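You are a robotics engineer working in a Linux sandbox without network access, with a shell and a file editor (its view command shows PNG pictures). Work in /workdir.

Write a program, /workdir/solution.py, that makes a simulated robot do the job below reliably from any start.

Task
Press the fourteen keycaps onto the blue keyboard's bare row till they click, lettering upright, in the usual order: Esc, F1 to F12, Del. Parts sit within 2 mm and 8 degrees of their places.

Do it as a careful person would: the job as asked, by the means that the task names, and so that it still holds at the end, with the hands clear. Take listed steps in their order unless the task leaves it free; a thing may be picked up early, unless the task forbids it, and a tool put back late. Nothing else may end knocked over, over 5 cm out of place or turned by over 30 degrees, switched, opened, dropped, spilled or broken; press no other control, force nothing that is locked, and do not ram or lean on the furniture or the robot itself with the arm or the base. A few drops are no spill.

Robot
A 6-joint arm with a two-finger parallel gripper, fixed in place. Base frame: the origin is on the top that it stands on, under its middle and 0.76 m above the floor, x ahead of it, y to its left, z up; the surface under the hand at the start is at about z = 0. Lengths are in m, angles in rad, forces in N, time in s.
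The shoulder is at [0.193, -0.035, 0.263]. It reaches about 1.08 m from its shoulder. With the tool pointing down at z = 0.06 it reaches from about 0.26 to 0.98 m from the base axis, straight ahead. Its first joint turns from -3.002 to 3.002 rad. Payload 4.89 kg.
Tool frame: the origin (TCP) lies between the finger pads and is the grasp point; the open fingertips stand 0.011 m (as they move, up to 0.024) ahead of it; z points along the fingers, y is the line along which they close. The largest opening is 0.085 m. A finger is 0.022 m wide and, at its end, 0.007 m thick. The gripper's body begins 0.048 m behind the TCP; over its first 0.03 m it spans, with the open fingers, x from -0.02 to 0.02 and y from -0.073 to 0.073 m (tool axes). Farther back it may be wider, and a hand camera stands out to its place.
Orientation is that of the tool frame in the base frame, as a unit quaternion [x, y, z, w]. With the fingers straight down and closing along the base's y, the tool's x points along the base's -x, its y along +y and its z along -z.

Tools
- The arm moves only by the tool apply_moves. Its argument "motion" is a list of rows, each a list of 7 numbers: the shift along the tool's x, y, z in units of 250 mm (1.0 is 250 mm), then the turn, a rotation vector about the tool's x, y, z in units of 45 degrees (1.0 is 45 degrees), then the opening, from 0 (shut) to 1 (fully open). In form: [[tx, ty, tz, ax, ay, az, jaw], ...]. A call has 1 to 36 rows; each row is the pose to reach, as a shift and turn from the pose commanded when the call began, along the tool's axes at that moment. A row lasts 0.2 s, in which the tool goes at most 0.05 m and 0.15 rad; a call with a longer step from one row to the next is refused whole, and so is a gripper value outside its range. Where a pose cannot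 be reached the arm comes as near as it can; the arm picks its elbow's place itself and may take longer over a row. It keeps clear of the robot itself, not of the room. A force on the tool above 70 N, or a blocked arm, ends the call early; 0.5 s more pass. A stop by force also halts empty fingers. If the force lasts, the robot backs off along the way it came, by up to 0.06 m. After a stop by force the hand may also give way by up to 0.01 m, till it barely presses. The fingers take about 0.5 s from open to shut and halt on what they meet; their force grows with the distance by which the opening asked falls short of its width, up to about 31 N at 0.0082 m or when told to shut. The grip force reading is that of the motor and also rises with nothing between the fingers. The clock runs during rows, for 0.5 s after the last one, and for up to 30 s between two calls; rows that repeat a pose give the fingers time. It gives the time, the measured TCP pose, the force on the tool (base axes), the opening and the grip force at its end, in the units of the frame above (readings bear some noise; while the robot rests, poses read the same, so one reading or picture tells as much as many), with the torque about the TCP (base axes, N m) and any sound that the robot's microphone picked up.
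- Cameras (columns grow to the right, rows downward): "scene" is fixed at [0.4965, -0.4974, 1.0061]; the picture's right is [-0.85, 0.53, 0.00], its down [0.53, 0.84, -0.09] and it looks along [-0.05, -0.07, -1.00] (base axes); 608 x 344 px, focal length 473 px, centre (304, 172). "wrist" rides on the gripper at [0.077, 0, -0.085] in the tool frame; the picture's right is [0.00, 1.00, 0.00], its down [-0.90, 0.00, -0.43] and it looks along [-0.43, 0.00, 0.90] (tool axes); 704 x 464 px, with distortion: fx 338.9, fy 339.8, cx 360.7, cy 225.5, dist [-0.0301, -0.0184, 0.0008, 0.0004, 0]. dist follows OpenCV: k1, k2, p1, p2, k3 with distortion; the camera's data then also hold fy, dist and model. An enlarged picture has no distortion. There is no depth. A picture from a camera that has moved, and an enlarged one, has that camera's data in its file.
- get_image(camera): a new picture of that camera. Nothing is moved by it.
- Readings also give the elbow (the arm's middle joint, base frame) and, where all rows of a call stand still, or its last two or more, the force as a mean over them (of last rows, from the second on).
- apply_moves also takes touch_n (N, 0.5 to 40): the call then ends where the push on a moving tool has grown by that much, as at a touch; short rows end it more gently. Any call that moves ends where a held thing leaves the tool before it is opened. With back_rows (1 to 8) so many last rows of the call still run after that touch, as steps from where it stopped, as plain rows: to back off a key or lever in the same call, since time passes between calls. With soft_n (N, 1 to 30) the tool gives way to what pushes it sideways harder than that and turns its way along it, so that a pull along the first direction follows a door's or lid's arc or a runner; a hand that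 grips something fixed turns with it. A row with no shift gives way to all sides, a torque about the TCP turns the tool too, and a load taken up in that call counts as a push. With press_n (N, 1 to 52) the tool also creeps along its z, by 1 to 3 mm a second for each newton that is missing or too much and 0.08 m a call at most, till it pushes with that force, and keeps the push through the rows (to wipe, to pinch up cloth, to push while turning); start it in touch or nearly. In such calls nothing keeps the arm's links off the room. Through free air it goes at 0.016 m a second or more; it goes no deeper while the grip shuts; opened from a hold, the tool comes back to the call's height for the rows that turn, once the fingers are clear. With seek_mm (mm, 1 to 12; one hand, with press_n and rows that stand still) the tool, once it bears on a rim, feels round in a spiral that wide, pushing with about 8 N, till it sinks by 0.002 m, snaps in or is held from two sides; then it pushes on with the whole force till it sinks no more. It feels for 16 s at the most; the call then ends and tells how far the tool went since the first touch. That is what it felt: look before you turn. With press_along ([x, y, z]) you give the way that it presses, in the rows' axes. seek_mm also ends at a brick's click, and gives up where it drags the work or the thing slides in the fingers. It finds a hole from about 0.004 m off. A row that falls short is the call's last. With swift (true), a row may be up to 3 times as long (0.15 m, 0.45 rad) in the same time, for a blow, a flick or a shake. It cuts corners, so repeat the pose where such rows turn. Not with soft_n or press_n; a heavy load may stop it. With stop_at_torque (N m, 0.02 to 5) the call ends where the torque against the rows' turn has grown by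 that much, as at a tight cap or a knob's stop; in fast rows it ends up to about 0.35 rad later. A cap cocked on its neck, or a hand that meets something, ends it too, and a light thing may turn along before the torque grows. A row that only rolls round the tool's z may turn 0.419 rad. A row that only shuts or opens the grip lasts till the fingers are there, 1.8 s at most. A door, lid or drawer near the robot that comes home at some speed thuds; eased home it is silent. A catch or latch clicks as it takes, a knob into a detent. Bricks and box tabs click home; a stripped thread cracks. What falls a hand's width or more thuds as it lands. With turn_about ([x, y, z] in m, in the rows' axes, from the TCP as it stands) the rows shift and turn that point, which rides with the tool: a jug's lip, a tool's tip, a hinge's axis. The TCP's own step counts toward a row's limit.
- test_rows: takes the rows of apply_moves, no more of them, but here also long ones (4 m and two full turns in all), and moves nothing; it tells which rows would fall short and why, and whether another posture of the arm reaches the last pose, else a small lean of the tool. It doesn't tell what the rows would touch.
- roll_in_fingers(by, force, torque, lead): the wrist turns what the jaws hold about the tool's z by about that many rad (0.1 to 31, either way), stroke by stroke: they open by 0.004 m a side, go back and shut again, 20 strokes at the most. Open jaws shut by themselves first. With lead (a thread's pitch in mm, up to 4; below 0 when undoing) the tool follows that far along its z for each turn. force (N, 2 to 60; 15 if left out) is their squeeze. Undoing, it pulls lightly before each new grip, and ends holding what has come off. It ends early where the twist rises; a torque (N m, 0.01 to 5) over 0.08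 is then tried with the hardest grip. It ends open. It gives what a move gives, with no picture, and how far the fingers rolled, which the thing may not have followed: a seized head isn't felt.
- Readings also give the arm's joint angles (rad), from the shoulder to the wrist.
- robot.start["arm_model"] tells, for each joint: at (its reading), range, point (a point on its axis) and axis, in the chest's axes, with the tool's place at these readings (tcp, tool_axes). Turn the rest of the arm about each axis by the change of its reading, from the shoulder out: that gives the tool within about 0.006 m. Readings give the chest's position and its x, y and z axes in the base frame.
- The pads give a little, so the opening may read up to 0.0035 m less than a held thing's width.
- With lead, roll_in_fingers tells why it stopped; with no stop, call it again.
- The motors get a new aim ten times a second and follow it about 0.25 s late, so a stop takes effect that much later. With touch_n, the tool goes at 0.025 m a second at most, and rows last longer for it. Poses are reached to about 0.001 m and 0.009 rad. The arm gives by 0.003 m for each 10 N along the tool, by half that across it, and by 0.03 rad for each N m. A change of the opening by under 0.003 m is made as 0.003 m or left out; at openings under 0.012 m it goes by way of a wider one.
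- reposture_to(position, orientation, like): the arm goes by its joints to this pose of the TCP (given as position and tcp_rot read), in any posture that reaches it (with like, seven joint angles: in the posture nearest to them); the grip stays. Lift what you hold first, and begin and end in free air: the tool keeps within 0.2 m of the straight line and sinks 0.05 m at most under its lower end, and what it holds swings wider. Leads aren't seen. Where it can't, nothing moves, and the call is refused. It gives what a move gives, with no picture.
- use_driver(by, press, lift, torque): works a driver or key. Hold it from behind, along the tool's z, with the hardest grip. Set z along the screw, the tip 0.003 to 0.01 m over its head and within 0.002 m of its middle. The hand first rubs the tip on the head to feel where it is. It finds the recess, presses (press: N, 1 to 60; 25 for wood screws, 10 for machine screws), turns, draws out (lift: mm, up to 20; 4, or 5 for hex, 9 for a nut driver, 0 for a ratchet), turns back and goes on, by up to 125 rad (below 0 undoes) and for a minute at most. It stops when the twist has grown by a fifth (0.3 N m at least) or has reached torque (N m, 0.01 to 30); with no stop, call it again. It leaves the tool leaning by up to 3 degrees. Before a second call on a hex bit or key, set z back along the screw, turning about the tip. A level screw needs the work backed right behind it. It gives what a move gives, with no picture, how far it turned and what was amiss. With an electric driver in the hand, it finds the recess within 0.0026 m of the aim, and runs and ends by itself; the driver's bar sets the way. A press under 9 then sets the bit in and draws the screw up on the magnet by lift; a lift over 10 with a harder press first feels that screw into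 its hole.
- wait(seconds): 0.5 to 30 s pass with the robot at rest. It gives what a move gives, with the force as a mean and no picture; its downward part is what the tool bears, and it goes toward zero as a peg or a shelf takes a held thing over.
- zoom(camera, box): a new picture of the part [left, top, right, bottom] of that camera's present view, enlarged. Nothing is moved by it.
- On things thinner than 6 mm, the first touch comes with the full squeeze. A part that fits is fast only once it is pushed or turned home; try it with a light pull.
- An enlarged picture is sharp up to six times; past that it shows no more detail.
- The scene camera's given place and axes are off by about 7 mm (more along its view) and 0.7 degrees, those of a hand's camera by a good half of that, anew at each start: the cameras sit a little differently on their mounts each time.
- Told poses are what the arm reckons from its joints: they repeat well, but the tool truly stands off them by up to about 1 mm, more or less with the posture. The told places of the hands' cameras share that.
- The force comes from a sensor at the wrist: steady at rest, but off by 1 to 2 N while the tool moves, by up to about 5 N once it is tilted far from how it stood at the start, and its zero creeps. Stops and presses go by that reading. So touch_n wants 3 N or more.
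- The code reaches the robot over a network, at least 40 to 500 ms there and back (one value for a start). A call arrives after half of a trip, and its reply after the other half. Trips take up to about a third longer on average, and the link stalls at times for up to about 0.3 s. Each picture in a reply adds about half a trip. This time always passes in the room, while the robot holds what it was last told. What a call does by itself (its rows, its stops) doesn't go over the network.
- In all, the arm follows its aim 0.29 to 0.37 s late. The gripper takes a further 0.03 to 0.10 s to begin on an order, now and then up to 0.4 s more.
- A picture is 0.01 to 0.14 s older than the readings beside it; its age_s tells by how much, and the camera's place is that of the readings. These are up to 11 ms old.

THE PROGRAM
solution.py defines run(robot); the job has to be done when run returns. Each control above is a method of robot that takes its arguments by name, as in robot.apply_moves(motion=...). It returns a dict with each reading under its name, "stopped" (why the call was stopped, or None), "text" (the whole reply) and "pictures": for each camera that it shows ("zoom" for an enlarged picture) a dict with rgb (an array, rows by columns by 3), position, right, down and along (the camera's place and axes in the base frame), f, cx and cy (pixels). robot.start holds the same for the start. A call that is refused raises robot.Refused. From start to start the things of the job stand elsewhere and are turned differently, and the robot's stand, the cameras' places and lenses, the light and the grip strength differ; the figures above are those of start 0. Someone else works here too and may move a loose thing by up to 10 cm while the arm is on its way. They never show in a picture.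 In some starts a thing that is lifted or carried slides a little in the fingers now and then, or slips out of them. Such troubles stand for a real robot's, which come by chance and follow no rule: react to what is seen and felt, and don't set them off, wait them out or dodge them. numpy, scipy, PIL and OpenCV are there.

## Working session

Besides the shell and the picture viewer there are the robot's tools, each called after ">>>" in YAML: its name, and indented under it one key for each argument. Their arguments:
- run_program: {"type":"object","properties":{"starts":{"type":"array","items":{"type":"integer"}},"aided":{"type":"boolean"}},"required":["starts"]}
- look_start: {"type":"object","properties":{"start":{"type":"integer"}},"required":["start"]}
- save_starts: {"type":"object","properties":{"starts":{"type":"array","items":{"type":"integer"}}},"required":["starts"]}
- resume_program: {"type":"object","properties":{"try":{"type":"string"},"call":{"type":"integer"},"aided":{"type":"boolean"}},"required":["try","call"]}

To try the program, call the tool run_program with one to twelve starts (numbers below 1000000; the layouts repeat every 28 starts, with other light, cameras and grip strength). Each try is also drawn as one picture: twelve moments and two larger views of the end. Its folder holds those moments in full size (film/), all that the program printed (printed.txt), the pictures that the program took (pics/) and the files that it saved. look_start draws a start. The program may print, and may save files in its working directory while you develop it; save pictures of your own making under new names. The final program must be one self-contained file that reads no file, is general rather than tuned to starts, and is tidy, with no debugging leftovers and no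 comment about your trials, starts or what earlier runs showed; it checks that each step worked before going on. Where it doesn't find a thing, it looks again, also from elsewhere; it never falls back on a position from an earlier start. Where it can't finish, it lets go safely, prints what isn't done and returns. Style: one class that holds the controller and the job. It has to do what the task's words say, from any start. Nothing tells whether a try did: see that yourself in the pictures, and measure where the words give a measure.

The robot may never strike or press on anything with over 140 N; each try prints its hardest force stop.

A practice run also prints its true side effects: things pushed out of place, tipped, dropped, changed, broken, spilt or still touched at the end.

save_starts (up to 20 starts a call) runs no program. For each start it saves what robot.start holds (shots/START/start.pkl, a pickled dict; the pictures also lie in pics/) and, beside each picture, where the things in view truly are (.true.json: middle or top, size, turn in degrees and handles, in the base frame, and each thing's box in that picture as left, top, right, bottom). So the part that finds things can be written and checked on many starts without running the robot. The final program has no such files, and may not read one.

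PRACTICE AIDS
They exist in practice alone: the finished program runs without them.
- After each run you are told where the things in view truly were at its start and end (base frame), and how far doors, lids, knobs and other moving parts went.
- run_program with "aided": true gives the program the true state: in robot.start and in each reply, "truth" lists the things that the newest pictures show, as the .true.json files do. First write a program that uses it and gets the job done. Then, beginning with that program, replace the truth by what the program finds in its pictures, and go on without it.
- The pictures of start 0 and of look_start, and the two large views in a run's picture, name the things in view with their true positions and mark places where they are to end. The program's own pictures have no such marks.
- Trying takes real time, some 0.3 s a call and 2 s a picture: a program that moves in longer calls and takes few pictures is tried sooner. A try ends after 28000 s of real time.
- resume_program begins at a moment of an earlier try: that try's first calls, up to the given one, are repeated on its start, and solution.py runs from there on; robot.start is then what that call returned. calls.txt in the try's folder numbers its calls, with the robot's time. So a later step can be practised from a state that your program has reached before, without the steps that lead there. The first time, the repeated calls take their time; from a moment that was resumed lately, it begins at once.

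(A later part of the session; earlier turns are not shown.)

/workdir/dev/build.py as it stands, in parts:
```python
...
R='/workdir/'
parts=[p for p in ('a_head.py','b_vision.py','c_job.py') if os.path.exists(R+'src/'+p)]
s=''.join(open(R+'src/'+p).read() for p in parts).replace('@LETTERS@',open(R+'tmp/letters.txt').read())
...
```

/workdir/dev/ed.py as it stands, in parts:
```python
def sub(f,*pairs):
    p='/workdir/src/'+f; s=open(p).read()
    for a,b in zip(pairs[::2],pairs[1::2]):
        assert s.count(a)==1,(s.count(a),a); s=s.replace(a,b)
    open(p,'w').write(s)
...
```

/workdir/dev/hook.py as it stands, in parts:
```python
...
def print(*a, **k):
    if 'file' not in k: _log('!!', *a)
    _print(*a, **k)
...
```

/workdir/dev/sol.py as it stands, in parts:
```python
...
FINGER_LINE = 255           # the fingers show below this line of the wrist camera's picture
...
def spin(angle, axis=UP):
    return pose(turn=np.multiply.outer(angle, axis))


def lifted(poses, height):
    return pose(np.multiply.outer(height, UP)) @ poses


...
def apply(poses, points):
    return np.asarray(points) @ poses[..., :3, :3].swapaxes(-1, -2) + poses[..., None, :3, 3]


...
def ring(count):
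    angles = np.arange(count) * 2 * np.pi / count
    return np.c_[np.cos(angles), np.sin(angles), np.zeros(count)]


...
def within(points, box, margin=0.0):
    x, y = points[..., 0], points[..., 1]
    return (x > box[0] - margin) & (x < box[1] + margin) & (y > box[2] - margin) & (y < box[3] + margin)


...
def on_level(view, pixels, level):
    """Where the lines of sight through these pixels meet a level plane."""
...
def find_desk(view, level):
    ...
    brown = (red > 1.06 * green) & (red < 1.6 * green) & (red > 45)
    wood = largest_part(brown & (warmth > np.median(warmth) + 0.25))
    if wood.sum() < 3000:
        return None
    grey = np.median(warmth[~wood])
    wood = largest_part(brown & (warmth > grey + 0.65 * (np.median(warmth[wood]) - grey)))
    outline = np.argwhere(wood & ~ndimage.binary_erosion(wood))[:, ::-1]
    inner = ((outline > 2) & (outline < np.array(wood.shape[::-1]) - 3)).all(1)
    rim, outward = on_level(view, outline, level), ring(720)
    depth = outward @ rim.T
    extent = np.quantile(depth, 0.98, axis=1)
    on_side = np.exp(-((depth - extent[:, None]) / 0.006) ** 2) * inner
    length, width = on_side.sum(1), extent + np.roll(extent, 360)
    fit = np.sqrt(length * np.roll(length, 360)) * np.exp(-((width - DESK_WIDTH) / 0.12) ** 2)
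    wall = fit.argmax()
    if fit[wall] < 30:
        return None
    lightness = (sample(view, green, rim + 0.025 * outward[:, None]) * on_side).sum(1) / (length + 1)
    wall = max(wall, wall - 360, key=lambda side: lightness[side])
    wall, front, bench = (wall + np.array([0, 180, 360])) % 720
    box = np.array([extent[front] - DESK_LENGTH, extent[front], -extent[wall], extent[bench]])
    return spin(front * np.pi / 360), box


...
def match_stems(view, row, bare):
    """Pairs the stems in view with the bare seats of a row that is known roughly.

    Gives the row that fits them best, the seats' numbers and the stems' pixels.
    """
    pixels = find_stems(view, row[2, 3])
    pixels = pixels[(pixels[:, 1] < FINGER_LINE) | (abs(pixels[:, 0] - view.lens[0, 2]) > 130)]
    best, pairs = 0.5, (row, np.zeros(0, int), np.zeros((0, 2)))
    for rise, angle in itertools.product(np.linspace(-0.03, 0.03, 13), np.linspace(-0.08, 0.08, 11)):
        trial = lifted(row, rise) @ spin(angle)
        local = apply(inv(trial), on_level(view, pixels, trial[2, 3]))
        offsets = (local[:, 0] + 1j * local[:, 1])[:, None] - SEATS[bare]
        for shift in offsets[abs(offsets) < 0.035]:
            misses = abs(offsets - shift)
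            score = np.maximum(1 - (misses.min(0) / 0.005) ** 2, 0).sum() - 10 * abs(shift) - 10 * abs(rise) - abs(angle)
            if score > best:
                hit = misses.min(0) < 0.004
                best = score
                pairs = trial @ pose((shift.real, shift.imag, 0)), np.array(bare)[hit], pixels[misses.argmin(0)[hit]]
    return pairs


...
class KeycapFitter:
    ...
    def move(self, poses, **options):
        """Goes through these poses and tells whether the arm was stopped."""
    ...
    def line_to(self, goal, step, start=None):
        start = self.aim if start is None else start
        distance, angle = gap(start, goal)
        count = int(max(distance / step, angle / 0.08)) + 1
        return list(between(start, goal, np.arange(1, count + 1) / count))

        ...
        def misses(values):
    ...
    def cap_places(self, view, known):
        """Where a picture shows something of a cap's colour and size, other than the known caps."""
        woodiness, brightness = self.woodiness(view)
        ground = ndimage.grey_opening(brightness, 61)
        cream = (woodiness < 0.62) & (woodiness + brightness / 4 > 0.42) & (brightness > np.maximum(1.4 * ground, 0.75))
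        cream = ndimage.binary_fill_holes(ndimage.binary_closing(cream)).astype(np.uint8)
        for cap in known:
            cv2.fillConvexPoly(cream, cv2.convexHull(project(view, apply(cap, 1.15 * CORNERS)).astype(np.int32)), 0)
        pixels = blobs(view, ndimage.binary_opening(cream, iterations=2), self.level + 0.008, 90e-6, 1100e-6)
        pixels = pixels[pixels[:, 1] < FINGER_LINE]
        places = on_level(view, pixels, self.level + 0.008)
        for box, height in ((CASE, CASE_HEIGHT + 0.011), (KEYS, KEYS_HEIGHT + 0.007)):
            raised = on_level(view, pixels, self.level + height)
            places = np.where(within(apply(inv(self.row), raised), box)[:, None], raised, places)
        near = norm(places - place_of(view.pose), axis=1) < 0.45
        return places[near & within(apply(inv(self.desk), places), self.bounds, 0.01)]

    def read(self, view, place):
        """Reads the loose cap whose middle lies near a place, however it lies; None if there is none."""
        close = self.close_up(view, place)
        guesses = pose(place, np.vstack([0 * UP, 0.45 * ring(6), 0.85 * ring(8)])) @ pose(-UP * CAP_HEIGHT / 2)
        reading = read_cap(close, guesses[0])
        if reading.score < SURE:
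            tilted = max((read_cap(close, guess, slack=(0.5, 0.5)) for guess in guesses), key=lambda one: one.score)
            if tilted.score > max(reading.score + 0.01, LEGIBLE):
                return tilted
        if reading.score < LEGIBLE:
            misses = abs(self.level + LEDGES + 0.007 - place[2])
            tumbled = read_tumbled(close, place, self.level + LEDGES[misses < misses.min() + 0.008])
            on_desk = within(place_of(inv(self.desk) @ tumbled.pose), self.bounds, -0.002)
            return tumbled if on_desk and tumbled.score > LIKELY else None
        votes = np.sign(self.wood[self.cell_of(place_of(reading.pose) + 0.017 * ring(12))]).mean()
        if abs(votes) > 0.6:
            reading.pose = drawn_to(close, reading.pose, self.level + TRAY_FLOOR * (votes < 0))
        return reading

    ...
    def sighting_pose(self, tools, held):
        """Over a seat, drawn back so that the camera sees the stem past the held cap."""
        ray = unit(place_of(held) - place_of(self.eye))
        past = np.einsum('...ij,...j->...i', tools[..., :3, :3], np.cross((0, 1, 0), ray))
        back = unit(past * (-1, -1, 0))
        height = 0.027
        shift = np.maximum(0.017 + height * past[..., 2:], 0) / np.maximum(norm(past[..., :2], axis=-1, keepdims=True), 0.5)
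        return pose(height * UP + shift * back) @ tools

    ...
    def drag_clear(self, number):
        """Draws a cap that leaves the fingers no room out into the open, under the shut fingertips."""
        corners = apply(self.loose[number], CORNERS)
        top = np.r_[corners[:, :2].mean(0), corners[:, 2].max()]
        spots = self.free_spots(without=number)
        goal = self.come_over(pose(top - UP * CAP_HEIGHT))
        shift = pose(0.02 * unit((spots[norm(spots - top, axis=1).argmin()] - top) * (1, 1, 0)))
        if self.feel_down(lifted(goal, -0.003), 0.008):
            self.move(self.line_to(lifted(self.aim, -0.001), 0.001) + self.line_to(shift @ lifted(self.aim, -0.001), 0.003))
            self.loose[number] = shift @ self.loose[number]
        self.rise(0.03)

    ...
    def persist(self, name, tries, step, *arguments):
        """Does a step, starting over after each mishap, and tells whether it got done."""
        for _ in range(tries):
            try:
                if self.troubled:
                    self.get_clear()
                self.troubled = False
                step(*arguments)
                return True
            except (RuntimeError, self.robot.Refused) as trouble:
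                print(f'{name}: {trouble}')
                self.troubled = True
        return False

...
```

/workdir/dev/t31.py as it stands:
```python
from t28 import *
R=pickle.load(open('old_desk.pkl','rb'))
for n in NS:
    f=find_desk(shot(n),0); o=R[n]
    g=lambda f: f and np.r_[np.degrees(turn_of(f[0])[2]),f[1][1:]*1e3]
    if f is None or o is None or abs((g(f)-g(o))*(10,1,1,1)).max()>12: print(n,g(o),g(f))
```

View /workdir/dev/o.png

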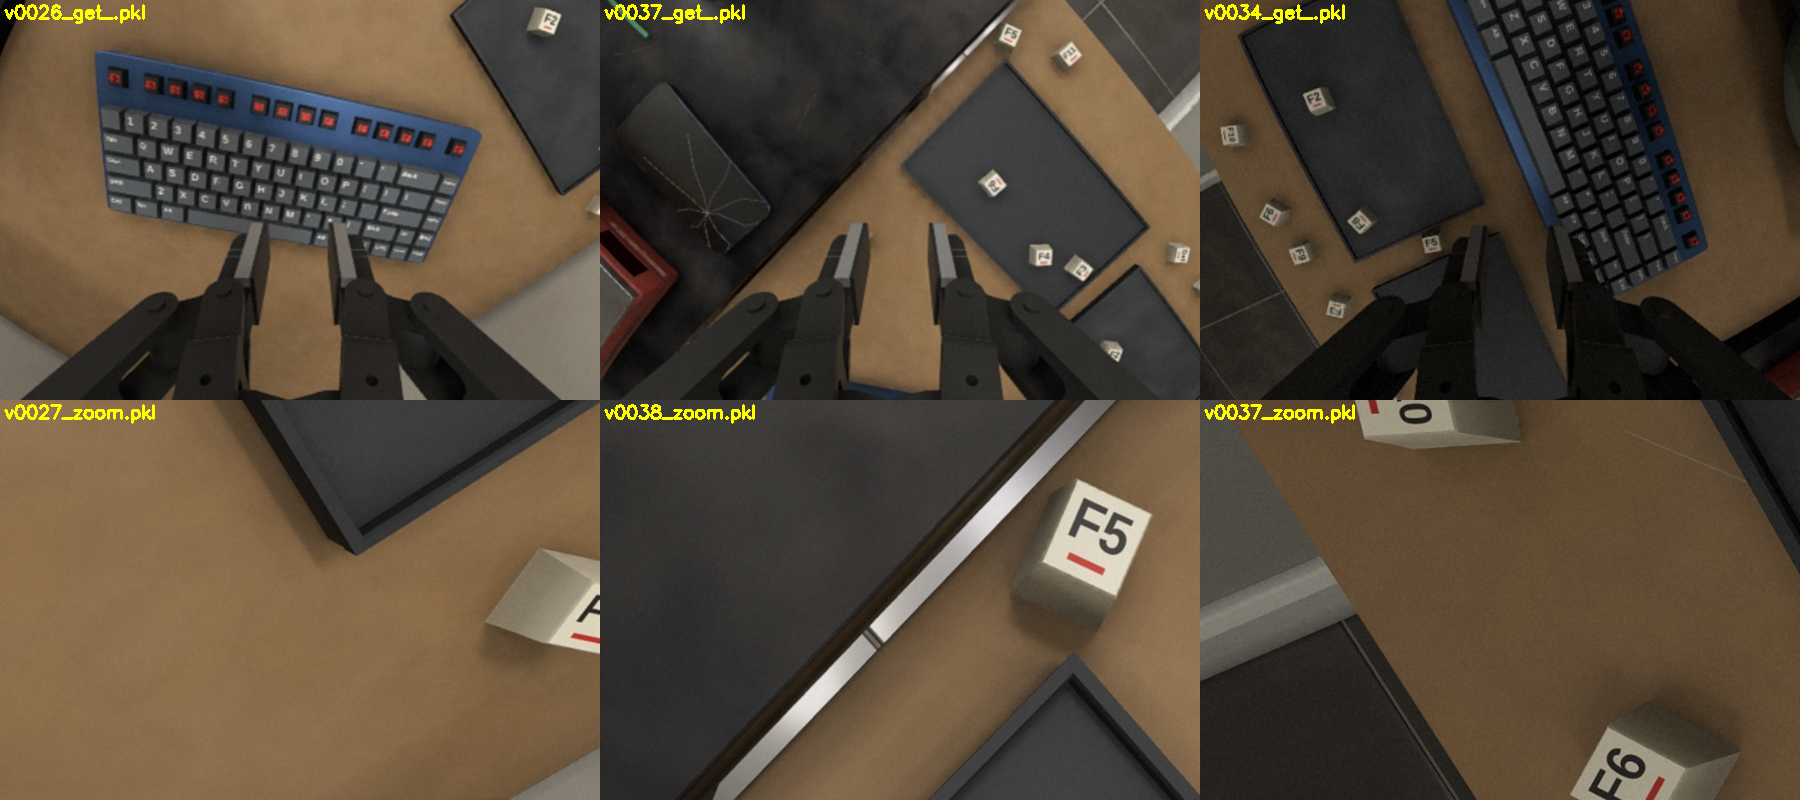

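```bash
cd /workdir/dev; cat > e2.py <<'E'
from ed import *
sub('c_job.py','''        pixels = pixels[pixels[:, 1] < FINGER_LINE]
        places =''','''        pixels = pixels[within(pixels, (15, cream.shape[1] - 15, 15, FINGER_LINE))]
        places =''',
"within(apply(inv(self.desk), places), self.bounds, 0.01)]","within(apply(inv(self.desk), places), self.bounds)]",
"self.bounds, -0.002)","self.bounds, -0.004)",
'''        height = 0.027
        shift = np.maximum(0.017 + height * past[..., 2:], 0) / np.maximum(norm(past[..., :2], axis=-1, keepdims=True), 0.5)
''','''        height, level_part = 0.027, norm(past[..., :2], axis=-1, keepdims=True)
        shift = np.maximum(0.017 + height * past[..., 2:], 0) / np.maximum(level_part, 0.5)
''',
'''            self.move(self.line_to(lifted(self.aim, -0.001), 0.001) + self.line_to(shift @ lifted(self.aim, -0.001), 0.003))
''','''            bearing = lifted(self.aim, -0.001)
            self.move(self.line_to(bearing, 0.001) + self.line_to(shift @ bearing, 0.003, bearing))
''',
'except (RuntimeError, self.robot.Refused) as trouble:','except (RuntimeError, ValueError, self.robot.Refused) as trouble:')
sub('b_vision.py',"rim, outward = on_level(view, outline, level), ring(720)","quarter = 360\n    rim, outward = on_level(view, outline, level), ring(4 * quarter)",
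"extent + np.roll(extent, 360)","extent + np.roll(extent, 2 * quarter)",
"np.roll(length, 360)","np.roll(length, 2 * quarter)",
"max(wall, wall - 360,","max(wall, wall - 2 * quarter,",
"(wall + np.array([0, 180, 360])) % 720","(wall + quarter * np.arange(3)) % len(outward)",
"spin(front * np.pi / 360), box","spin(front / quarter * np.pi / 2), box",
'''            score = np.maximum(1 - (misses.min(0) / 0.005) ** 2, 0).sum() - 10 * abs(shift) - 10 * abs(rise) - abs(angle)
''','''            score = np.maximum(1 - (misses.min(0) / 0.005) ** 2, 0).sum()
            score -= 10 * abs(shift) + 10 * abs(rise) + abs(angle)
''')
E
python3 e2.py; python3 build.py hook.py; python3 t31.py; awk 'length>120{print FILENAME": "FNR}' ../src/*.py; python3 -m pyflakes sol.py 2>&1 | head; python3 - <<'E'
import re,ast
s=open('sol.py').read()
for n in ast.walk(ast.parse(s)):
    if isinstance(n,ast.FunctionDef) and len(re.findall(r'\b'+n.name+r'\b',s))<2: print('unused',n.name)
for c in set(re.findall(r'\b[A-Z][A-Z_]{2,}\b',s)):
    if len(re.findall(r'\b'+c+r'\b',s))<2 and re.search(r'^[A-Z_, ]*\b'+c+r'\b[A-Z_, ]* = ',s,re.M): print('unused',c)
E
```

```text
122 [ 134.    -14.92 -911.81 -411.92] [ 139.5   170.77 -917.8  -386.5 ]
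237 None [   0.25  644.52 -348.34  172.75]
python3.13: No module named pyflakes
unused __init__
```

>>> run_program:
  starts: [122,237,265,1,218,38,211,269,278,260]
  aided: true

```text
start 122: the program ran to its end; ended at 608 s after 439 calls; force stops 0; side effects: none; picture: runs/035_start122/film.png
truly, at the start (base frame, m): blue keyboard middle [0.673, 0.288, -0.003], turned 78.0 degrees; keycap middle [0.429, 0.24, -0.014], turned -29.0 degrees; keycap middle [0.55, 0.706, -0.014], turned -102.0 degrees; keycap middle [0.549, 0.497, -0.01], turned 79.0 degrees; keycap middle [0.457, 0.452, -0.01], turned 145.0 degrees; keycap middle [0.444, 0.413, -0.01], turned 92.0 degrees; keycap middle [0.249, 0.373, -0.014], turned 67.0 degrees; keycap middle [0.376, 0.364, -0.01], turned -138.0 degrees; keycap middle [0.413, 0.608, -0.014], turned 67.0 degrees; keycap middle [0.523, 0.627, -0.014], turned 143.0 degrees; keycap middle [0.715, 0.622, -0.014], turned 78.0 degrees; keycap middle [0.647, 0.604, -0.01], turned 169.0 degrees; keycap middle [0.264, 0.426, -0.014], turned 132.0 degrees; keycap middle [0.485, 0.601, -0.014], turned 129.0 degrees; keycap middle [0.445, 0.558, -0.014], turned -3.0 degrees; drying tray middle [0.389, 0.4, -0.016], turned -135.0 degrees
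truly, at the end (base frame, m): blue keyboard middle [0.673, 0.288, -0.003], turned 78.0 degrees; keycap middle [0.591, 0.159, 0.01], turned 78.0 degrees; keycap middle [0.596, 0.187, 0.01], turned 76.0 degrees; keycap middle [0.6, 0.206, 0.01], turned 79.0 degrees; keycap middle [0.604, 0.225, 0.01], turned 78.0 degrees; keycap middle [0.608, 0.243, 0.01], turned 77.0 degrees; keycap middle [0.614, 0.271, 0.01], turned 79.0 degrees; keycap middle [0.618, 0.29, 0.01], turned 78.0 degrees; keycap middle [0.622, 0.309, 0.01], turned 79.0 degrees; keycap middle [0.626, 0.327, 0.01], turned 78.0 degrees; keycap middle [0.632, 0.355, 0.01], turned 78.0 degrees; keycap middle [0.636, 0.374, 0.01], turned 78.0 degrees; keycap middle [0.639, 0.392, 0.01], turned 78.0 degrees; keycap middle [0.643, 0.411, 0.01], turned 81.0 degrees; keycap middle [0.649, 0.439, 0.01], turned 78.0 degrees; drying tray middle [0.58, 0.544, -0.016], turned -136.0 degrees
All fourteen caps clicked into place.
calls 439 time 607.9 cpu 18

start 237: the program ran to its end; ended at 831 s after 510 calls; force stops 2, the hardest at 98 N; side effects: none; picture: runs/035_start237/film.png
truly, at the start (base frame, m): blue keyboard middle [0.329, -0.072, 0.017], turned 91.0 degrees; keycap middle [0.605, 0.177, 0.006], turned 167.0 degrees; keycap middle [0.508, 0.051, 0.01], turned 127.0 degrees; keycap middle [0.534, -0.182, 0.01], turned 177.0 degrees; keycap middle [0.609, -0.014, 0.006], turned -41.0 degrees; keycap middle [0.612, 0.094, 0.006], turned 85.0 degrees; keycap middle [0.502, -0.033, 0.006], turned 166.0 degrees; keycap middle [0.616, -0.115, 0.006], turned -146.0 degrees; keycap middle [0.319, -0.303, 0.006], turned -113.0 degrees; keycap middle [0.548, -0.078, 0.01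], turned -73.0 degrees; keycap middle [0.612, -0.073, 0.006], turned 81.0 degrees; keycap middle [0.614, -0.188, 0.006], turned 71.0 degrees; keycap middle [0.352, 0.138, 0.006], turned -75.0 degrees; keycap middle [0.361, -0.276, 0.006], turned -19.0 degrees; keycap middle [0.474, 0.21, 0.006], turned 173.0 degrees; drying tray middle [0.508, 0.092, 0.004], turned 90.0 degrees
truly, at the end (base frame, m): blue keyboard middle [0.329, -0.072, 0.017], turned 91.0 degrees; keycap middle [0.278, -0.217, 0.03], turned 91.0 degrees; keycap middle [0.278, -0.188, 0.03], turned 91.0 degrees; keycap middle [0.277, -0.169, 0.03], turned 91.0 degrees; keycap middle [0.277, -0.15, 0.03], turned 91.0 degrees; keycap middle [0.276, -0.131, 0.03], turned 91.0 degrees; keycap middle [0.276, -0.102, 0.03], turned 91.0 degrees; keycap middle [0.275, -0.083, 0.03], turned 87.0 degrees; keycap middle [0.275, -0.064, 0.03], turned 89.0 degrees; keycap middle [0.274, -0.045, 0.03], turned 91.0 degrees; keycap middle [0.273, -0.017, 0.03], turned 91.0 degrees; keycap middle [0.273, 0.002, 0.03], turned 92.0 degrees; keycap middle [0.273, 0.022, 0.03], turned 93.0 degrees; keycap middle [0.272, 0.041, 0.03], turned 92.0 degrees; keycap middle [0.271, 0.069, 0.03], turned 92.0 degrees; drying tray middle [0.508, -0.152, 0.004], turned 90.0 degrees
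truly, parts that move: warming plate dial turns from -90 (shut) to 90 (open) degrees: -90 at the start, -90 to -90 on the way, -90 at the end
F3: the fingers did not shut on it
F3: it does not lie where it was thought to
All fourteen caps clicked into place.
calls 510 time 831.0 cpu 24

start 265: the program ran to its end; ended at 804 s after 478 calls; force stops 0; side effects: none; picture: runs/035_start265/film.png
truly, at the start (base frame, m): blue keyboard middle [0.329, -0.072, 0.017], turned 91.0 degrees; keycap middle [0.605, 0.177, 0.006], turned 167.0 degrees; keycap middle [0.508, 0.051, 0.01], turned 127.0 degrees; keycap middle [0.534, -0.182, 0.01], turned 177.0 degrees; keycap middle [0.609, -0.014, 0.006], turned -41.0 degrees; keycap middle [0.612, 0.094, 0.006], turned 85.0 degrees; keycap middle [0.502, -0.033, 0.006], turned 166.0 degrees; keycap middle [0.616, -0.115, 0.006], turned -146.0 degrees; keycap middle [0.319, -0.303, 0.006], turned -113.0 degrees; keycap middle [0.548, -0.078, 0.01], turned -73.0 degrees; keycap middle [0.612, -0.073, 0.006], turned 81.0 degrees; keycap middle [0.614, -0.188, 0.006], turned 71.0 degrees; keycap middle [0.352, 0.138, 0.006], turned -75.0 degrees; keycap middle [0.361, -0.276, 0.006], turned -19.0 degrees; keycap middle [0.474, 0.21, 0.006], turned 173.0 degrees; drying tray middle [0.508, 0.092, 0.004], turned 90.0 degrees
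truly, at the end (base frame, m): blue keyboard middle [0.329, -0.072, 0.017], turned 91.0 degrees; keycap middle [0.278, -0.216, 0.03], turned 91.0 degrees; keycap middle [0.277, -0.188, 0.03], turned 91.0 degrees; keycap middle [0.277, -0.169, 0.03], turned 91.0 degrees; keycap middle [0.276, -0.15, 0.03], turned 90.0 degrees; keycap middle [0.276, -0.131, 0.03], turned 91.0 degrees; keycap middle [0.275, -0.102, 0.03], turned 91.0 degrees; keycap middle [0.275, -0.083, 0.03], turned 91.0 degrees; keycap middle [0.274, -0.064, 0.03], turned 92.0 degrees; keycap middle [0.274, -0.045, 0.03], turned 91.0 degrees; keycap middle [0.273, -0.016, 0.03], turned 89.0 degrees; keycap middle [0.273, 0.003, 0.03], turned 91.0 degrees; keycap middle [0.272, 0.022, 0.03], turned 93.0 degrees; keycap middle [0.272, 0.041, 0.03], turned 92.0 degrees; keycap middle [0.271, 0.069, 0.03], turned 92.0 degrees; drying tray middle [0.508, -0.152, 0.004], turned 90.0 degrees
F9: it does not lie where it was thought to
All fourteen caps clicked into place.
calls 478 time 804.2 cpu 22

start 1: the program ran to its end; ended at 707 s after 490 calls; force stops 0; side effects: none; picture: runs/035_start1/film.png
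truly, at the start (base frame, m): blue keyboard middle [0.802, -0.325, -0.003], turned -14.0 degrees; keycap middle [0.893, -0.027, -0.01], turned -101.0 degrees; keycap middle [0.933, -0.125, -0.011], turned -108.0 degrees; keycap middle [0.949, -0.021, -0.01], turned -3.0 degrees; keycap middle [0.99, 0.062, -0.014], turned 91.0 degrees; keycap middle [0.641, -0.029, -0.01], turned -105.0 degrees; keycap middle [0.633, 0.082, -0.014], turned 107.0 degrees; keycap middle [1.026, -0.168, -0.014], turned -108.0 degrees; keycap middle [0.852, -0.063, -0.01], turned 95.0 degrees; keycap middle [0.729, 0.079, -0.014], turned -154.0 degrees; keycap middle [0.586, 0.071, -0.014], turned 173.0 degrees; keycap middle [0.961, -0.186, -0.014], turned -129.0 degrees; keycap middle [0.619, -0.15, -0.014], turned 59.0 degrees; keycap middle [0.985, -0.003, -0.01], turned -95.0 degrees; keycap middle [0.762, 0.028, -0.01], turned 18.0 degrees
truly, at the end (base frame, m): blue keyboard middle [0.802, -0.325, -0.003], turned -14.0 degrees; keycap middle [0.676, -0.238, 0.01], turned -14.0 degrees; keycap middle [0.704, -0.245, 0.01], turned -13.0 degrees; keycap middle [0.722, -0.249, 0.01], turned -14.0 degrees; keycap middle [0.741, -0.254, 0.01], turned -14.0 degrees; keycap middle [0.759, -0.258, 0.01], turned -14.0 degrees; keycap middle [0.787, -0.265, 0.01], turned -13.0 degrees; keycap middle [0.806, -0.27, 0.01], turned -14.0 degrees; keycap middle [0.824, -0.274, 0.01], turned -14.0 degrees; keycap middle [0.843, -0.279, 0.01], turned -15.0 degrees; keycap middle [0.87, -0.285, 0.01], turned -14.0 degrees; keycap middle [0.889, -0.29, 0.01], turned -14.0 degrees; keycap middle [0.907, -0.294, 0.01], turned -14.0 degrees; keycap middle [0.926, -0.299, 0.01], turned -14.0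 degrees; keycap middle [0.954, -0.306, 0.01], turned -15.0 degrees; drying tray middle [0.918, -0.048, -0.016], turned 179.0 degrees
F1: the fingers did not shut on it
F1: it does not lie where it was thought to
All fourteen caps clicked into place.
calls 490 time 706.8 cpu 23

start 218: the program ran to its end; ended at 725 s after 470 calls; force stops 0; side effects: none; picture: runs/035_start218/film.png
truly, at the start (base frame, m): blue keyboard middle [0.767, 0.34, -0.003], turned -142.0 degrees; keycap middle [0.511, 0.436, -0.01], turned 168.0 degrees; keycap middle [0.577, 0.526, -0.01], turned -48.0 degrees; keycap middle [0.617, 0.374, -0.014], turned 83.0 degrees; keycap middle [0.558, 0.649, -0.014], turned 54.0 degrees; keycap middle [0.531, 0.268, -0.014], turned -155.0 degrees; keycap middle [0.697, 0.597, -0.01], turned -88.0 degrees; keycap middle [0.618, 0.715, -0.014], turned 135.0 degrees; keycap middle [0.719, 0.678, -0.01], turned -126.0 degrees; keycap middle [0.485, 0.599, -0.014], turned -31.0 degrees; keycap middle [0.384, 0.493, -0.014], turned 42.0 degrees; keycap middle [0.753, 0.513, -0.014], turned -36.0 degrees; keycap middle [0.35, 0.471, -0.014], turned -28.0 degrees; keycap middle [0.732, 0.716, -0.01], turned 131.0 degrees; keycap middle [0.56, 0.317, -0.014], turned -107.0 degrees; drying tray middle [0.524, 0.462, -0.016], turned -134.0 degrees
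truly, at the end (base frame, m): blue keyboard middle [0.767, 0.34, -0.003], turned -142.0 degrees; keycap middle [0.913, 0.386, 0.01], turned -146.0 degrees; keycap middle [0.891, 0.368, 0.01], turned -142.0 degrees; keycap middle [0.876, 0.356, 0.01], turned -142.0 degrees; keycap middle [0.861, 0.344, 0.01], turned -142.0 degrees; keycap middle [0.846, 0.333, 0.01], turned -145.0 degrees; keycap middle [0.823, 0.315, 0.01], turned -142.0 degrees; keycap middle [0.809, 0.303, 0.01], turned -142.0 degrees; keycap middle [0.794, 0.291, 0.01], turned -138.0 degrees; keycap middle [0.779, 0.28, 0.01], turned -142.0 degrees; keycap middle [0.756, 0.262, 0.01], turned -142.0 degrees; keycap middle [0.741, 0.25, 0.01], turned -142.0 degrees; keycap middle [0.726, 0.238, 0.01], turned -142.0 degrees; keycap middle [0.711, 0.227, 0.01], turned -142.0 degrees; keycap middle [0.689, 0.209, 0.01], turned -144.0 degrees; drying tray middle [0.524, 0.462, -0.016], turned -134.0 degrees
F2: the fingers did not shut on it
F2: it does not lie where it was thought to
All fourteen caps clicked into place.
calls 470 time 725.3 cpu 20

start 38: the program ran to its end; ended at 648 s after 401 calls; force stops 0; side effects: none; picture: runs/035_start38/film.png
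truly, at the start (base frame, m): blue keyboard middle [0.673, 0.288, -0.003], turned 78.0 degrees; keycap middle [0.429, 0.24, -0.014], turned -29.0 degrees; keycap middle [0.55, 0.706, -0.014], turned -102.0 degrees; keycap middle [0.549, 0.497, -0.01], turned 79.0 degrees; keycap middle [0.457, 0.452, -0.01], turned 145.0 degrees; keycap middle [0.444, 0.413, -0.01], turned 92.0 degrees; keycap middle [0.249, 0.373, -0.014], turned 67.0 degrees; keycap middle [0.376, 0.364, -0.01], turned -138.0 degrees; keycap middle [0.413, 0.608, -0.014], turned 67.0 degrees; keycap middle [0.523, 0.627, -0.014], turned 143.0 degrees; keycap middle [0.715, 0.622, -0.014], turned 78.0 degrees; keycap middle [0.647, 0.604, -0.01], turned 169.0 degrees; keycap middle [0.264, 0.426, -0.014], turned 132.0 degrees; keycap middle [0.485, 0.601, -0.014], turned 129.0 degrees; keycap middle [0.445, 0.558, -0.014], turned -3.0 degrees; drying tray middle [0.389, 0.4, -0.016], turned -135.0 degrees
truly, at the end (base frame, m): blue keyboard middle [0.673, 0.288, -0.003], turned 78.0 degrees; keycap middle [0.591, 0.159, 0.01], turned 78.0 degrees; keycap middle [0.597, 0.187, 0.01], turned 82.0 degrees; keycap middle [0.6, 0.206, 0.01], turned 78.0 degrees; keycap middle [0.604, 0.225, 0.01], turned 78.0 degrees; keycap middle [0.608, 0.243, 0.01], turned 79.0 degrees; keycap middle [0.614, 0.271, 0.01], turned 78.0 degrees; keycap middle [0.618, 0.29, 0.01], turned 78.0 degrees; keycap middle [0.622, 0.308, 0.01], turned 78.0 degrees; keycap middle [0.626, 0.327, 0.01], turned 78.0 degrees; keycap middle [0.632, 0.355, 0.01], turned 78.0 degrees; keycap middle [0.636, 0.374, 0.01], turned 77.0 degrees; keycap middle [0.639, 0.392, 0.01], turned 83.0 degrees; keycap middle [0.643, 0.411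, 0.01], turned 78.0 degrees; keycap middle [0.649, 0.439, 0.01], turned 79.0 degrees; drying tray middle [0.58, 0.544, -0.016], turned -136.0 degrees
All fourteen caps clicked into place.
calls 401 time 647.8 cpu 16

start 211: the program ran to its end; ended at 801 s after 447 calls; force stops 0; side effects: none; picture: runs/035_start211/film.png
truly, at the start (base frame, m): blue keyboard middle [0.712, 0.377, -0.003], turned -107.0 degrees; keycap middle [0.377, 0.524, -0.014], turned 86.0 degrees; keycap middle [0.615, 0.56, -0.014], turned 61.0 degrees; keycap middle [0.544, 0.56, -0.01], turned 87.0 degrees; keycap middle [0.789, 0.657, -0.014], turned -93.0 degrees; keycap middle [0.498, 0.478, -0.01], turned 127.0 degrees; keycap middle [0.346, 0.495, -0.014], turned 47.0 degrees; keycap middle [0.57, 0.731, -0.014], turned -89.0 degrees; keycap middle [0.854, 0.543, -0.014], turned 173.0 degrees; keycap middle [0.53, 0.605, -0.01], turned 135.0 degrees; keycap middle [0.595, 0.765, -0.014], turned -19.0 degrees; keycap middle [0.655, 0.687, -0.01], turned -56.0 degrees; keycap middle [0.531, 0.713, -0.014], turned 65.0 degrees; keycap middle [0.84, 0.605, -0.014], turned -66.0 degrees; keycap middle [0.497, 0.67, -0.014], turned -45.0 degrees; drying tray middle [0.495, 0.506, -0.016], turned -135.0 degrees
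truly, at the end (base frame, m): blue keyboard middle [0.712, 0.377, -0.003], turned -107.0 degrees; keycap middle [0.805, 0.498, 0.01], turned -107.0 degrees; keycap middle [0.797, 0.471, 0.01], turned -107.0 degrees; keycap middle [0.791, 0.453, 0.01], turned -107.0 degrees; keycap middle [0.786, 0.434, 0.01], turned -107.0 degrees; keycap middle [0.78, 0.416, 0.01], turned -107.0 degrees; keycap middle [0.772, 0.389, 0.01], turned -107.0 degrees; keycap middle [0.767, 0.371, 0.01], turned -107.0 degrees; keycap middle [0.761, 0.352, 0.01], turned -107.0 degrees; keycap middle [0.756, 0.334, 0.01], turned -105.0 degrees; keycap middle [0.747, 0.307, 0.01], turned -107.0 degrees; keycap middle [0.742, 0.289, 0.01], turned -107.0 degrees; keycap middle [0.736, 0.27, 0.01], turned -107.0 degrees; keycap middle [0.731, 0.252, 0.01], turned -107.0 degrees; keycap middle [0.722, 0.225, 0.01], turned -106.0 degrees; drying tray middle [0.495, 0.507, -0.016], turned -135.0 degrees
All fourteen caps clicked into place.
calls 447 time 801.3 cpu 20

start 269: the program ran to its end; ended at 857 s after 542 calls; force stops 0; side effects: none; picture: runs/035_start269/film.png
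truly, at the start (base frame, m): blue keyboard middle [0.479, -0.76, -0.003], turned -56.0 degrees; keycap middle [0.556, -0.37, -0.014], turned -2.0 degrees; keycap middle [0.651, -0.532, -0.014], turned -120.0 degrees; keycap middle [0.512, -0.354, -0.014], turned -71.0 degrees; keycap middle [0.476, -0.497, -0.01], turned 94.0 degrees; keycap middle [0.506, -0.532, -0.01], turned -178.0 degrees; keycap middle [0.58, -0.424, -0.014], turned 125.0 degrees; keycap middle [0.632, -0.475, -0.014], turned 99.0 degrees; keycap middle [0.816, -0.661, -0.014], turned -105.0 degrees; keycap middle [0.385, -0.448, -0.014], turned 50.0 degrees; keycap middle [0.659, -0.604, -0.01], turned -101.0 degrees; keycap middle [0.703, -0.547, -0.014], turned 79.0 degrees; keycap middle [0.681, -0.498, -0.014], turned -67.0 degrees; keycap middle [0.795, -0.628, -0.014], turned 138.0 degrees; keycap middle [0.576, -0.502, -0.01], turned -122.0 degrees; bath lid middle [-0.118, -0.457, 0.134], turned to -0.0 degrees (shut 0.0, open 105.0)
truly, at the end (base frame, m): blue keyboard middle [0.479, -0.761, -0.003], turned -56.0 degrees; keycap middle [0.443, -0.612, 0.01], turned -55.0 degrees; keycap middle [0.459, -0.636, 0.01], turned -56.0 degrees; keycap middle [0.47, -0.651, 0.01], turned -56.0 degrees; keycap middle [0.481, -0.667, 0.01], turned -55.0 degrees; keycap middle [0.492, -0.683, 0.01], turned -56.0 degrees; keycap middle [0.508, -0.706, 0.01], turned -56.0 degrees; keycap middle [0.518, -0.722, 0.01], turned -59.0 degrees; keycap middle [0.529, -0.738, 0.01], turned -56.0 degrees; keycap middle [0.54, -0.753, 0.01], turned -56.0 degrees; keycap middle [0.556, -0.777, 0.01], turned -56.0 degrees; keycap middle [0.567, -0.793, 0.01], turned -56.0 degrees; keycap middle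 [0.578, -0.809, 0.01], turned -56.0 degrees; keycap middle [0.588, -0.824, 0.01], turned -55.0 degrees; keycap middle [0.604, -0.848, 0.01], turned -57.0 degrees; drying tray middle [0.682, -0.681, -0.016], turned 132.0 degrees
truly, parts that move: bath lid turns from 0 (shut) to 105 (open) degrees: -0 at the start, -0 to -0 on the way, -0 at the end
F5: the fingers did not shut on it
F12: no grip on it suits its seat
All fourteen caps clicked into place.
calls 542 time 857.3 cpu 21

start 278: the program ran to its end; ended at 754 s after 451 calls; force stops 0; side effects: none; picture: runs/035_start278/film.png
truly, at the start (base frame, m): blue keyboard middle [0.761, 0.411, -0.003], turned -138.0 degrees; keycap middle [0.462, 0.496, -0.01], turned -111.0 degrees; keycap middle [0.605, 0.585, -0.01], turned -160.0 degrees; keycap middle [0.534, 0.507, -0.01], turned -40.0 degrees; keycap middle [0.592, 0.631, -0.01], turned 45.0 degrees; keycap middle [0.576, 0.744, -0.014], turned 48.0 degrees; keycap middle [0.369, 0.517, -0.014], turned -72.0 degrees; keycap middle [0.833, 0.639, -0.014], turned -143.0 degrees; keycap middle [0.561, 0.427, -0.014], turned 106.0 degrees; keycap middle [0.429, 0.572, -0.014], turned 39.0 degrees; keycap middle [0.535, 0.303, -0.014], turned -69.0 degrees; keycap middle [0.688, 0.548, -0.014], turned 40.0 degrees; keycap middle [0.623, 0.482, -0.014], turned 14.0 degrees; keycap middle [0.765, 0.586, -0.014], turned -84.0 degrees; keycap middle [0.545, 0.606, -0.01], turned 163.0 degrees; drying tray middle [0.46, 0.471, -0.016], turned -135.0 degrees
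truly, at the end (base frame, m): blue keyboard middle [0.761, 0.411, -0.003], turned -138.0 degrees; keycap middle [0.904, 0.465, 0.01], turned -138.0 degrees; keycap middle [0.883, 0.446, 0.01], turned -138.0 degrees; keycap middle [0.869, 0.434, 0.01], turned -138.0 degrees; keycap middle [0.854, 0.421, 0.01], turned -139.0 degrees; keycap middle [0.84, 0.408, 0.01], turned -138.0 degrees; keycap middle [0.819, 0.389, 0.01], turned -138.0 degrees; keycap middle [0.805, 0.377, 0.01], turned -138.0 degrees; keycap middle [0.79, 0.364, 0.01], turned -138.0 degrees; keycap middle [0.776, 0.351, 0.01], turned -139.0 degrees; keycap middle [0.755, 0.332, 0.01], turned -138.0 degrees; keycap middle [0.74, 0.32, 0.01], turned -139.0 degrees; keycap middle [0.726, 0.307, 0.01], turned -138.0 degrees; keycap middle [0.712, 0.294, 0.01], turned -137.0 degrees; keycap middle [0.691, 0.275, 0.01], turned -141.0 degrees; drying tray middle [0.632, 0.643, -0.016], turned -135.0 degrees
All fourteen caps clicked into place.
calls 451 time 753.5 cpu 17

start 260: the program ran to its end; ended at 669 s after 442 calls; force stops 0; side effects: none; picture: runs/035_start260/film.png
truly, at the start (base frame, m): blue keyboard middle [0.702, 0.38, -0.003], turned 40.0 degrees; keycap middle [0.421, 0.576, -0.014], turned -68.0 degrees; keycap middle [0.497, 0.606, -0.014], turned -167.0 degrees; keycap middle [0.488, 0.434, -0.01], turned 46.0 degrees; keycap middle [0.366, 0.508, -0.014], turned -107.0 degrees; keycap middle [0.52, 0.673, -0.014], turned 53.0 degrees; keycap middle [0.521, 0.5, -0.01], turned 67.0 degrees; keycap middle [0.492, 0.526, -0.01], turned -52.0 degrees; keycap middle [0.685, 0.8, -0.014], turned 142.0 degrees; keycap middle [0.326, 0.463,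 -0.014], turned -134.0 degrees; keycap middle [0.475, 0.642, -0.014], turned -78.0 degrees; keycap middle [0.711, 0.656, -0.01], turned -20.0 degrees; keycap middle [0.397, 0.445, -0.01], turned -20.0 degrees; keycap middle [0.688, 0.533, -0.014], turned 2.0 degrees; keycap middle [0.608, 0.464, -0.014], turned 108.0 degrees; warming plate dial middle [0.449, 0.077, 0.03], turned to -90.0 degrees (shut -90.0, open 90.0)
truly, at the end (base frame, m): blue keyboard middle [0.702, 0.38, -0.003], turned 40.0 degrees; keycap middle [0.558, 0.329, 0.01], turned 42.0 degrees; keycap middle [0.579, 0.347, 0.01], turned 40.0 degrees; keycap middle [0.594, 0.36, 0.01], turned 40.0 degrees; keycap middle [0.609, 0.372, 0.01], turned 40.0 degrees; keycap middle [0.623, 0.384, 0.01], turned 37.0 degrees; keycap middle [0.645, 0.403, 0.01], turned 35.0 degrees; keycap middle [0.659, 0.415, 0.01], turned 40.0 degrees; keycap middle [0.674, 0.427, 0.01], turned 40.0 degrees; keycap middle [0.688, 0.44, 0.01], turned 40.0 degrees; keycap middle [0.71, 0.458, 0.01], turned 41.0 degrees; keycap middle [0.725, 0.471, 0.01], turned 40.0 degrees; keycap middle [0.739, 0.483, 0.01], turned 40.0 degrees; keycap middle [0.754, 0.495, 0.01], turned 41.0 degrees; keycap middle [0.776, 0.514, 0.01], turned 40.0 degrees; drying tray middle [0.463, 0.459, -0.016], turned -138.0 degrees
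truly, parts that move: warming plate dial turns from -90 (shut) to 90 (open) degrees: -90 at the start, -90 to -90 on the way, -90 at the end
All fourteen caps clicked into place.
calls 442 time 669.1 cpu 16
```

```bash
cd /workdir/runs; grep -n -iE 'force|blocked' 035_start237/log.txt | cut -c1-260 | head; echo; n=$(grep -n -iE 'force on|70 N|above' 035_start237/log.txt | head -1 | cut -d: -f1); sed -n "$((n-14)),$((n+14))p" 035_start237/log.txt | cut -c1-230
```

```text
104:#72 t114 fit/set_on_switch/feel_down 10 [ 277.8 -217.5   55.4] F [0.7, -0.3, 1.3] w 0.0159 33.6  stopped in row 10: the force on the tool changed by as much as was asked; the commanded pose now lies on the r
114:#79 t125 press/push/feel_down 9 [ 278.4 -216.4   60.9] F [0.0, -0.5, 0.5] w 0.0 27.4  stopped in row 9: the force on the tool changed by as much as was asked; the commanded pose now lies on the ro
118:#82 t128 fit/press/push 2 [ 278.3 -217.1   60.1] F [0.5, -0.6, 1.0] w 0.0 27.8 snap stopped in row 1: the force on the tool passed its limit at 70 N (the readings are from after the stop); the c
138:#95 t149 fit/set_on_switch/feel_down 10 [ 277.2 -189.3   55.3] F [0.1, -0.7, -0.6] w 0.0159 33.3  stopped in row 10: the force on the tool changed by as much as was asked; the commanded pose now lies on the r
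148:#102 t158 press/push/feel_down 9 [ 277.3 -186.9   62.9] F [-0.2, -1.0, 0.2] w 0.0 23.9  stopped in row 9: the force on the tool changed by as much as was asked; the commanded pose now lies on the ro
182:#128 t196 fit/set_on_switch/feel_down 10 [ 276.7 -170.5   55.3] F [-0.1, -0.6, 1.2] w 0.0165 33.8  stopped in row 9: the force on the tool changed by as much as was asked; the commanded pose now lies on the ro
192:#135 t206 press/push/feel_down 9 [ 276.2 -167.7   62.7] F [0.1, -0.8, 0.7] w 0.0 24.2  stopped in row 9: the force on the tool changed by as much as was asked; the commanded pose now lies on the ro
205:#147 t221 fit/press/push 2 [ 276.5 -167.    61. ] F [-1.4, 1.4, 6.6] w 0.0 24.1 snap stopped in row 2: the force on the tool passed its limit at 98 N (the readings are from after the stop); the c
252:#178 t276 fit/set_on_switch/feel_down 10 [ 276.7 -152.2   55.4] F [0.5, -0.4, 0.4] w 0.0165 33.6  stopped in row 10: the force on the tool changed by as much as was asked; the commanded pose now lies on the r
262:#185 t286 press/push/feel_down 9 [ 276.1 -148.    63.1] F [0.5, 0.2, 0.7] w 0.0 24.0  stopped in row 9: the force on the tool changed by as much as was asked; the commanded pose now lies on the ro

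  read [603.92 176.69   7.85] Esc 0.996 [604.45 176.59   0.92] [ -0.    -0.   166.97] ERR [-0.55 -0.41  0.92] [-0.    0.   -0.03] tilt 0
  grip Esc lean 10 open 27 direct [0.] room 4.1 q [0.06 0.66 1.84 2.33 1.52 0.28]
#64 t102 fit/pick/feel_down 9 [605.4 175.8  30.3] F [-0.9, 0.5, 0.2] w 0.0276 0.2  
  touch pick False False [ 0.11 -0.6   0.07] lean 10
#65 t104 fit/pick/set_opening 3 [605.3 175.7  30.4] F [-0.77, 0.16, 0.54] w 0.0159 33.6  
#66 t106 fit/pick/rise 5 [604.9 175.6  80.1] F [-0.4, -0.1, 0.3] w 0.0159 34.1  
#67 get_image fit/pick/picture
#68 zoom pick/check_hold/close_up
  held Esc 0.995 vs plan [-0.52  0.11 -0.37] [ 0.13  0.87 -0.68] tip 4.3 ERR [ 0.52 -1.36  0.43] [-0.01  0.81  0.4 ] tilt 0 
#69 t111 fit/set_on_switch/travel 19 [ 278.5 -223.5   82.5] F [0.0, -0.1, -0.8] w 0.0159 33.6  
#70 get_image fit/set_on_switch/picture
#71 zoom set_on_switch/check_hold/close_up
  held Esc 0.995 vs plan [-0.56 -0.33 -0.45] [ 0.02  0.68 -0.54] tip 4.4 ERR [-0.13 -0.76 -0.25] [-0.11 -0.11 -0.28] tilt 1 
  seat Esc [0.07 0.49 0.  ] [ 0.  0. -0.]
#72 t114 fit/set_on_switch/feel_down 10 [ 277.8 -217.5   55.4] F [0.7, -0.3, 1.3] w 0.0159 33.6  stopped in row 10: the force on the tool changed by as much as was asked; the commanded pose now lies on the r
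  touch set_on_switch True False [ 0.42 -0.57  3.49] lean 11
#73 t116 set_on_switch/let_go/set_opening 3 [ 277.8 -217.5   55.5] F [0.45, -0.37, -0.14] w 0.024 0.0  
#74 t118 set_on_switch/let_go/rise 4 [ 277.7 -217.3   84.8] F [-0.2, 0.0, -0.7] w 0.024 0.0  
#75 get_image fit/look_again/picture
#76 zoom look_again/read/close_up
  read [ 278.13 -216.81   31.45] Esc 0.997 [ 277.92 -216.85   25.67] [-0.    0.   91.87] ERR [-0.08  0.15  0.67] [-0.    0.   -0.13] tilt 0
  sits Esc True 0.997 [-0.6  -0.21  0.5 ] [-0.    0.    0.34]
#77 t120 press/come_over/travel 4 [ 277.4 -215.3   81.4] F [-0.5, 0.3, -0.4] w 0.024 0.2  
#78 t122 press/come_over/set_opening 3 [ 278.  -216.    81.4] F [-0.14, 0.11, -0.08] w 0.0 27.9  
#79 t125 press/push/feel_down 9 [ 278.4 -216.4   60.9] F [0.0, -0.5, 0.5] w 0.0 27.4  stopped in row 9: the force on the tool changed by as much as was asked; the commanded pose now lies on the ro
  touch push True False [ 0.7  -0.14  1.73] lean 0
#80 t126 fit/press/push 2 [ 278.4 -216.5   60.8] F [-0.2, -0.3, 2.7] w 0.0 23.8  
#81 t127 fit/press/push 2 [ 278.1 -216.3   60.5] F [0.3, -0.2, 8.1] w 0.0 24.4  
#82 t128 fit/press/push 2 [ 278.3 -217.1   60.1] F [0.5, -0.6, 1.0] w 0.0 27.8 snap stopped in row 1: the force on the tool passed its limit at 70 N (the readings are from after the stop); the c
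```

```bash
cd /workdir/runs; sed -n 192,208p 035_start237/log.txt | cut -c1-150; echo; grep -c 'passed its limit' 0{27,28,29,35}*/log.txt | grep -v ':0'; grep -h -B3 'passed its limit' 0{27,28}*/log.txt | cut -c1-150 | head -40; grep -h snap 035_*/log.txt | awk '{print $3}' | sort | uniq -c; grep -i -E 'force|hardest' 035_start237/calls.txt | head -3 | cut -c1-300; ls 035_start237 | grep -v '^v0'
```

```text
#135 t206 press/push/feel_down 9 [ 276.2 -167.7   62.7] F [0.1, -0.8, 0.7] w 0.0 24.2  stopped in row 9: the force on the tool changed by as much as w
  touch push True False [-0.24 -0.36  2.42] lean 15
#136 t207 fit/press/push 2 [ 276.2 -167.9   62.5] F [-0.1, -0.4, 2.9] w 0.0 23.6  
#137 t208 fit/press/push 2 [ 276.2 -168.1   62.3] F [-0.4, 0.6, 9.8] w 0.0 24.0  
#138 t210 fit/press/push 2 [ 276.3 -168.    62. ] F [-1.5, -0.9, 12.5] w 0.0 24.5  
#139 t211 fit/press/push 2 [ 276.5 -168.5   61.3] F [-1.0, -0.7, 19.6] w 0.0 24.2  
#140 t212 fit/press/push 2 [ 276.5 -168.5   61.3] F [-1.0, -0.2, 23.1] w 0.0 24.0  
#141 t213 fit/press/push 2 [ 276.4 -168.4   61.1] F [-0.1, 0.2, 33.2] w 0.0 24.0  
#142 t215 fit/press/push 2 [ 276.3 -168.1   60.8] F [-2.3, -0.3, 36.8] w 0.0 23.7  
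#143 t216 fit/press/push 2 [ 276.3 -167.9   60.7] F [-1.6, -0.6, 43.3] w 0.0 23.5  
#144 t217 fit/press/push 2 [ 275.9 -167.9   60.6] F [2.2, -0.6, 46.4] w 0.0 23.4  
#145 t218 fit/press/push 2 [ 276.  -168.1   60.6] F [-0.9, 0.7, 54.2] w 0.0 24.6  
#146 t220 fit/press/push 2 [ 276.2 -168.1   60.6] F [-1.2, -0.2, 47.3] w 0.0 24.2  
#147 t221 fit/press/push 2 [ 276.5 -167.    61. ] F [-1.4, 1.4, 6.6] w 0.0 24.1 snap stopped in row 2: the force on the tool passed its limit at 98 N 
#148 t222 fit/press/rise 3 [ 276.4 -167.1   85. ] F [-0.5, -0.2, -0.5] w 0.0 26.9  
  grip F3 lean 15 open 27 direct [0.] room 4.0 q [-0.22  0.62  2.16  3.01  1.7  -2.66]
#149 t227 fit/pick/travel 20 [429.6 -96.2  81.9] F [-0.2, -0.1, 0.4] w 0.0267 0.2  

035_start237/log.txt:2
    139 fit/press/push
      1 fit/set_on_switch/feel_down
calls.txt
film
film.png
log.txt
pics
printed.txt
relief.png
solution.py
truth.pkl
```

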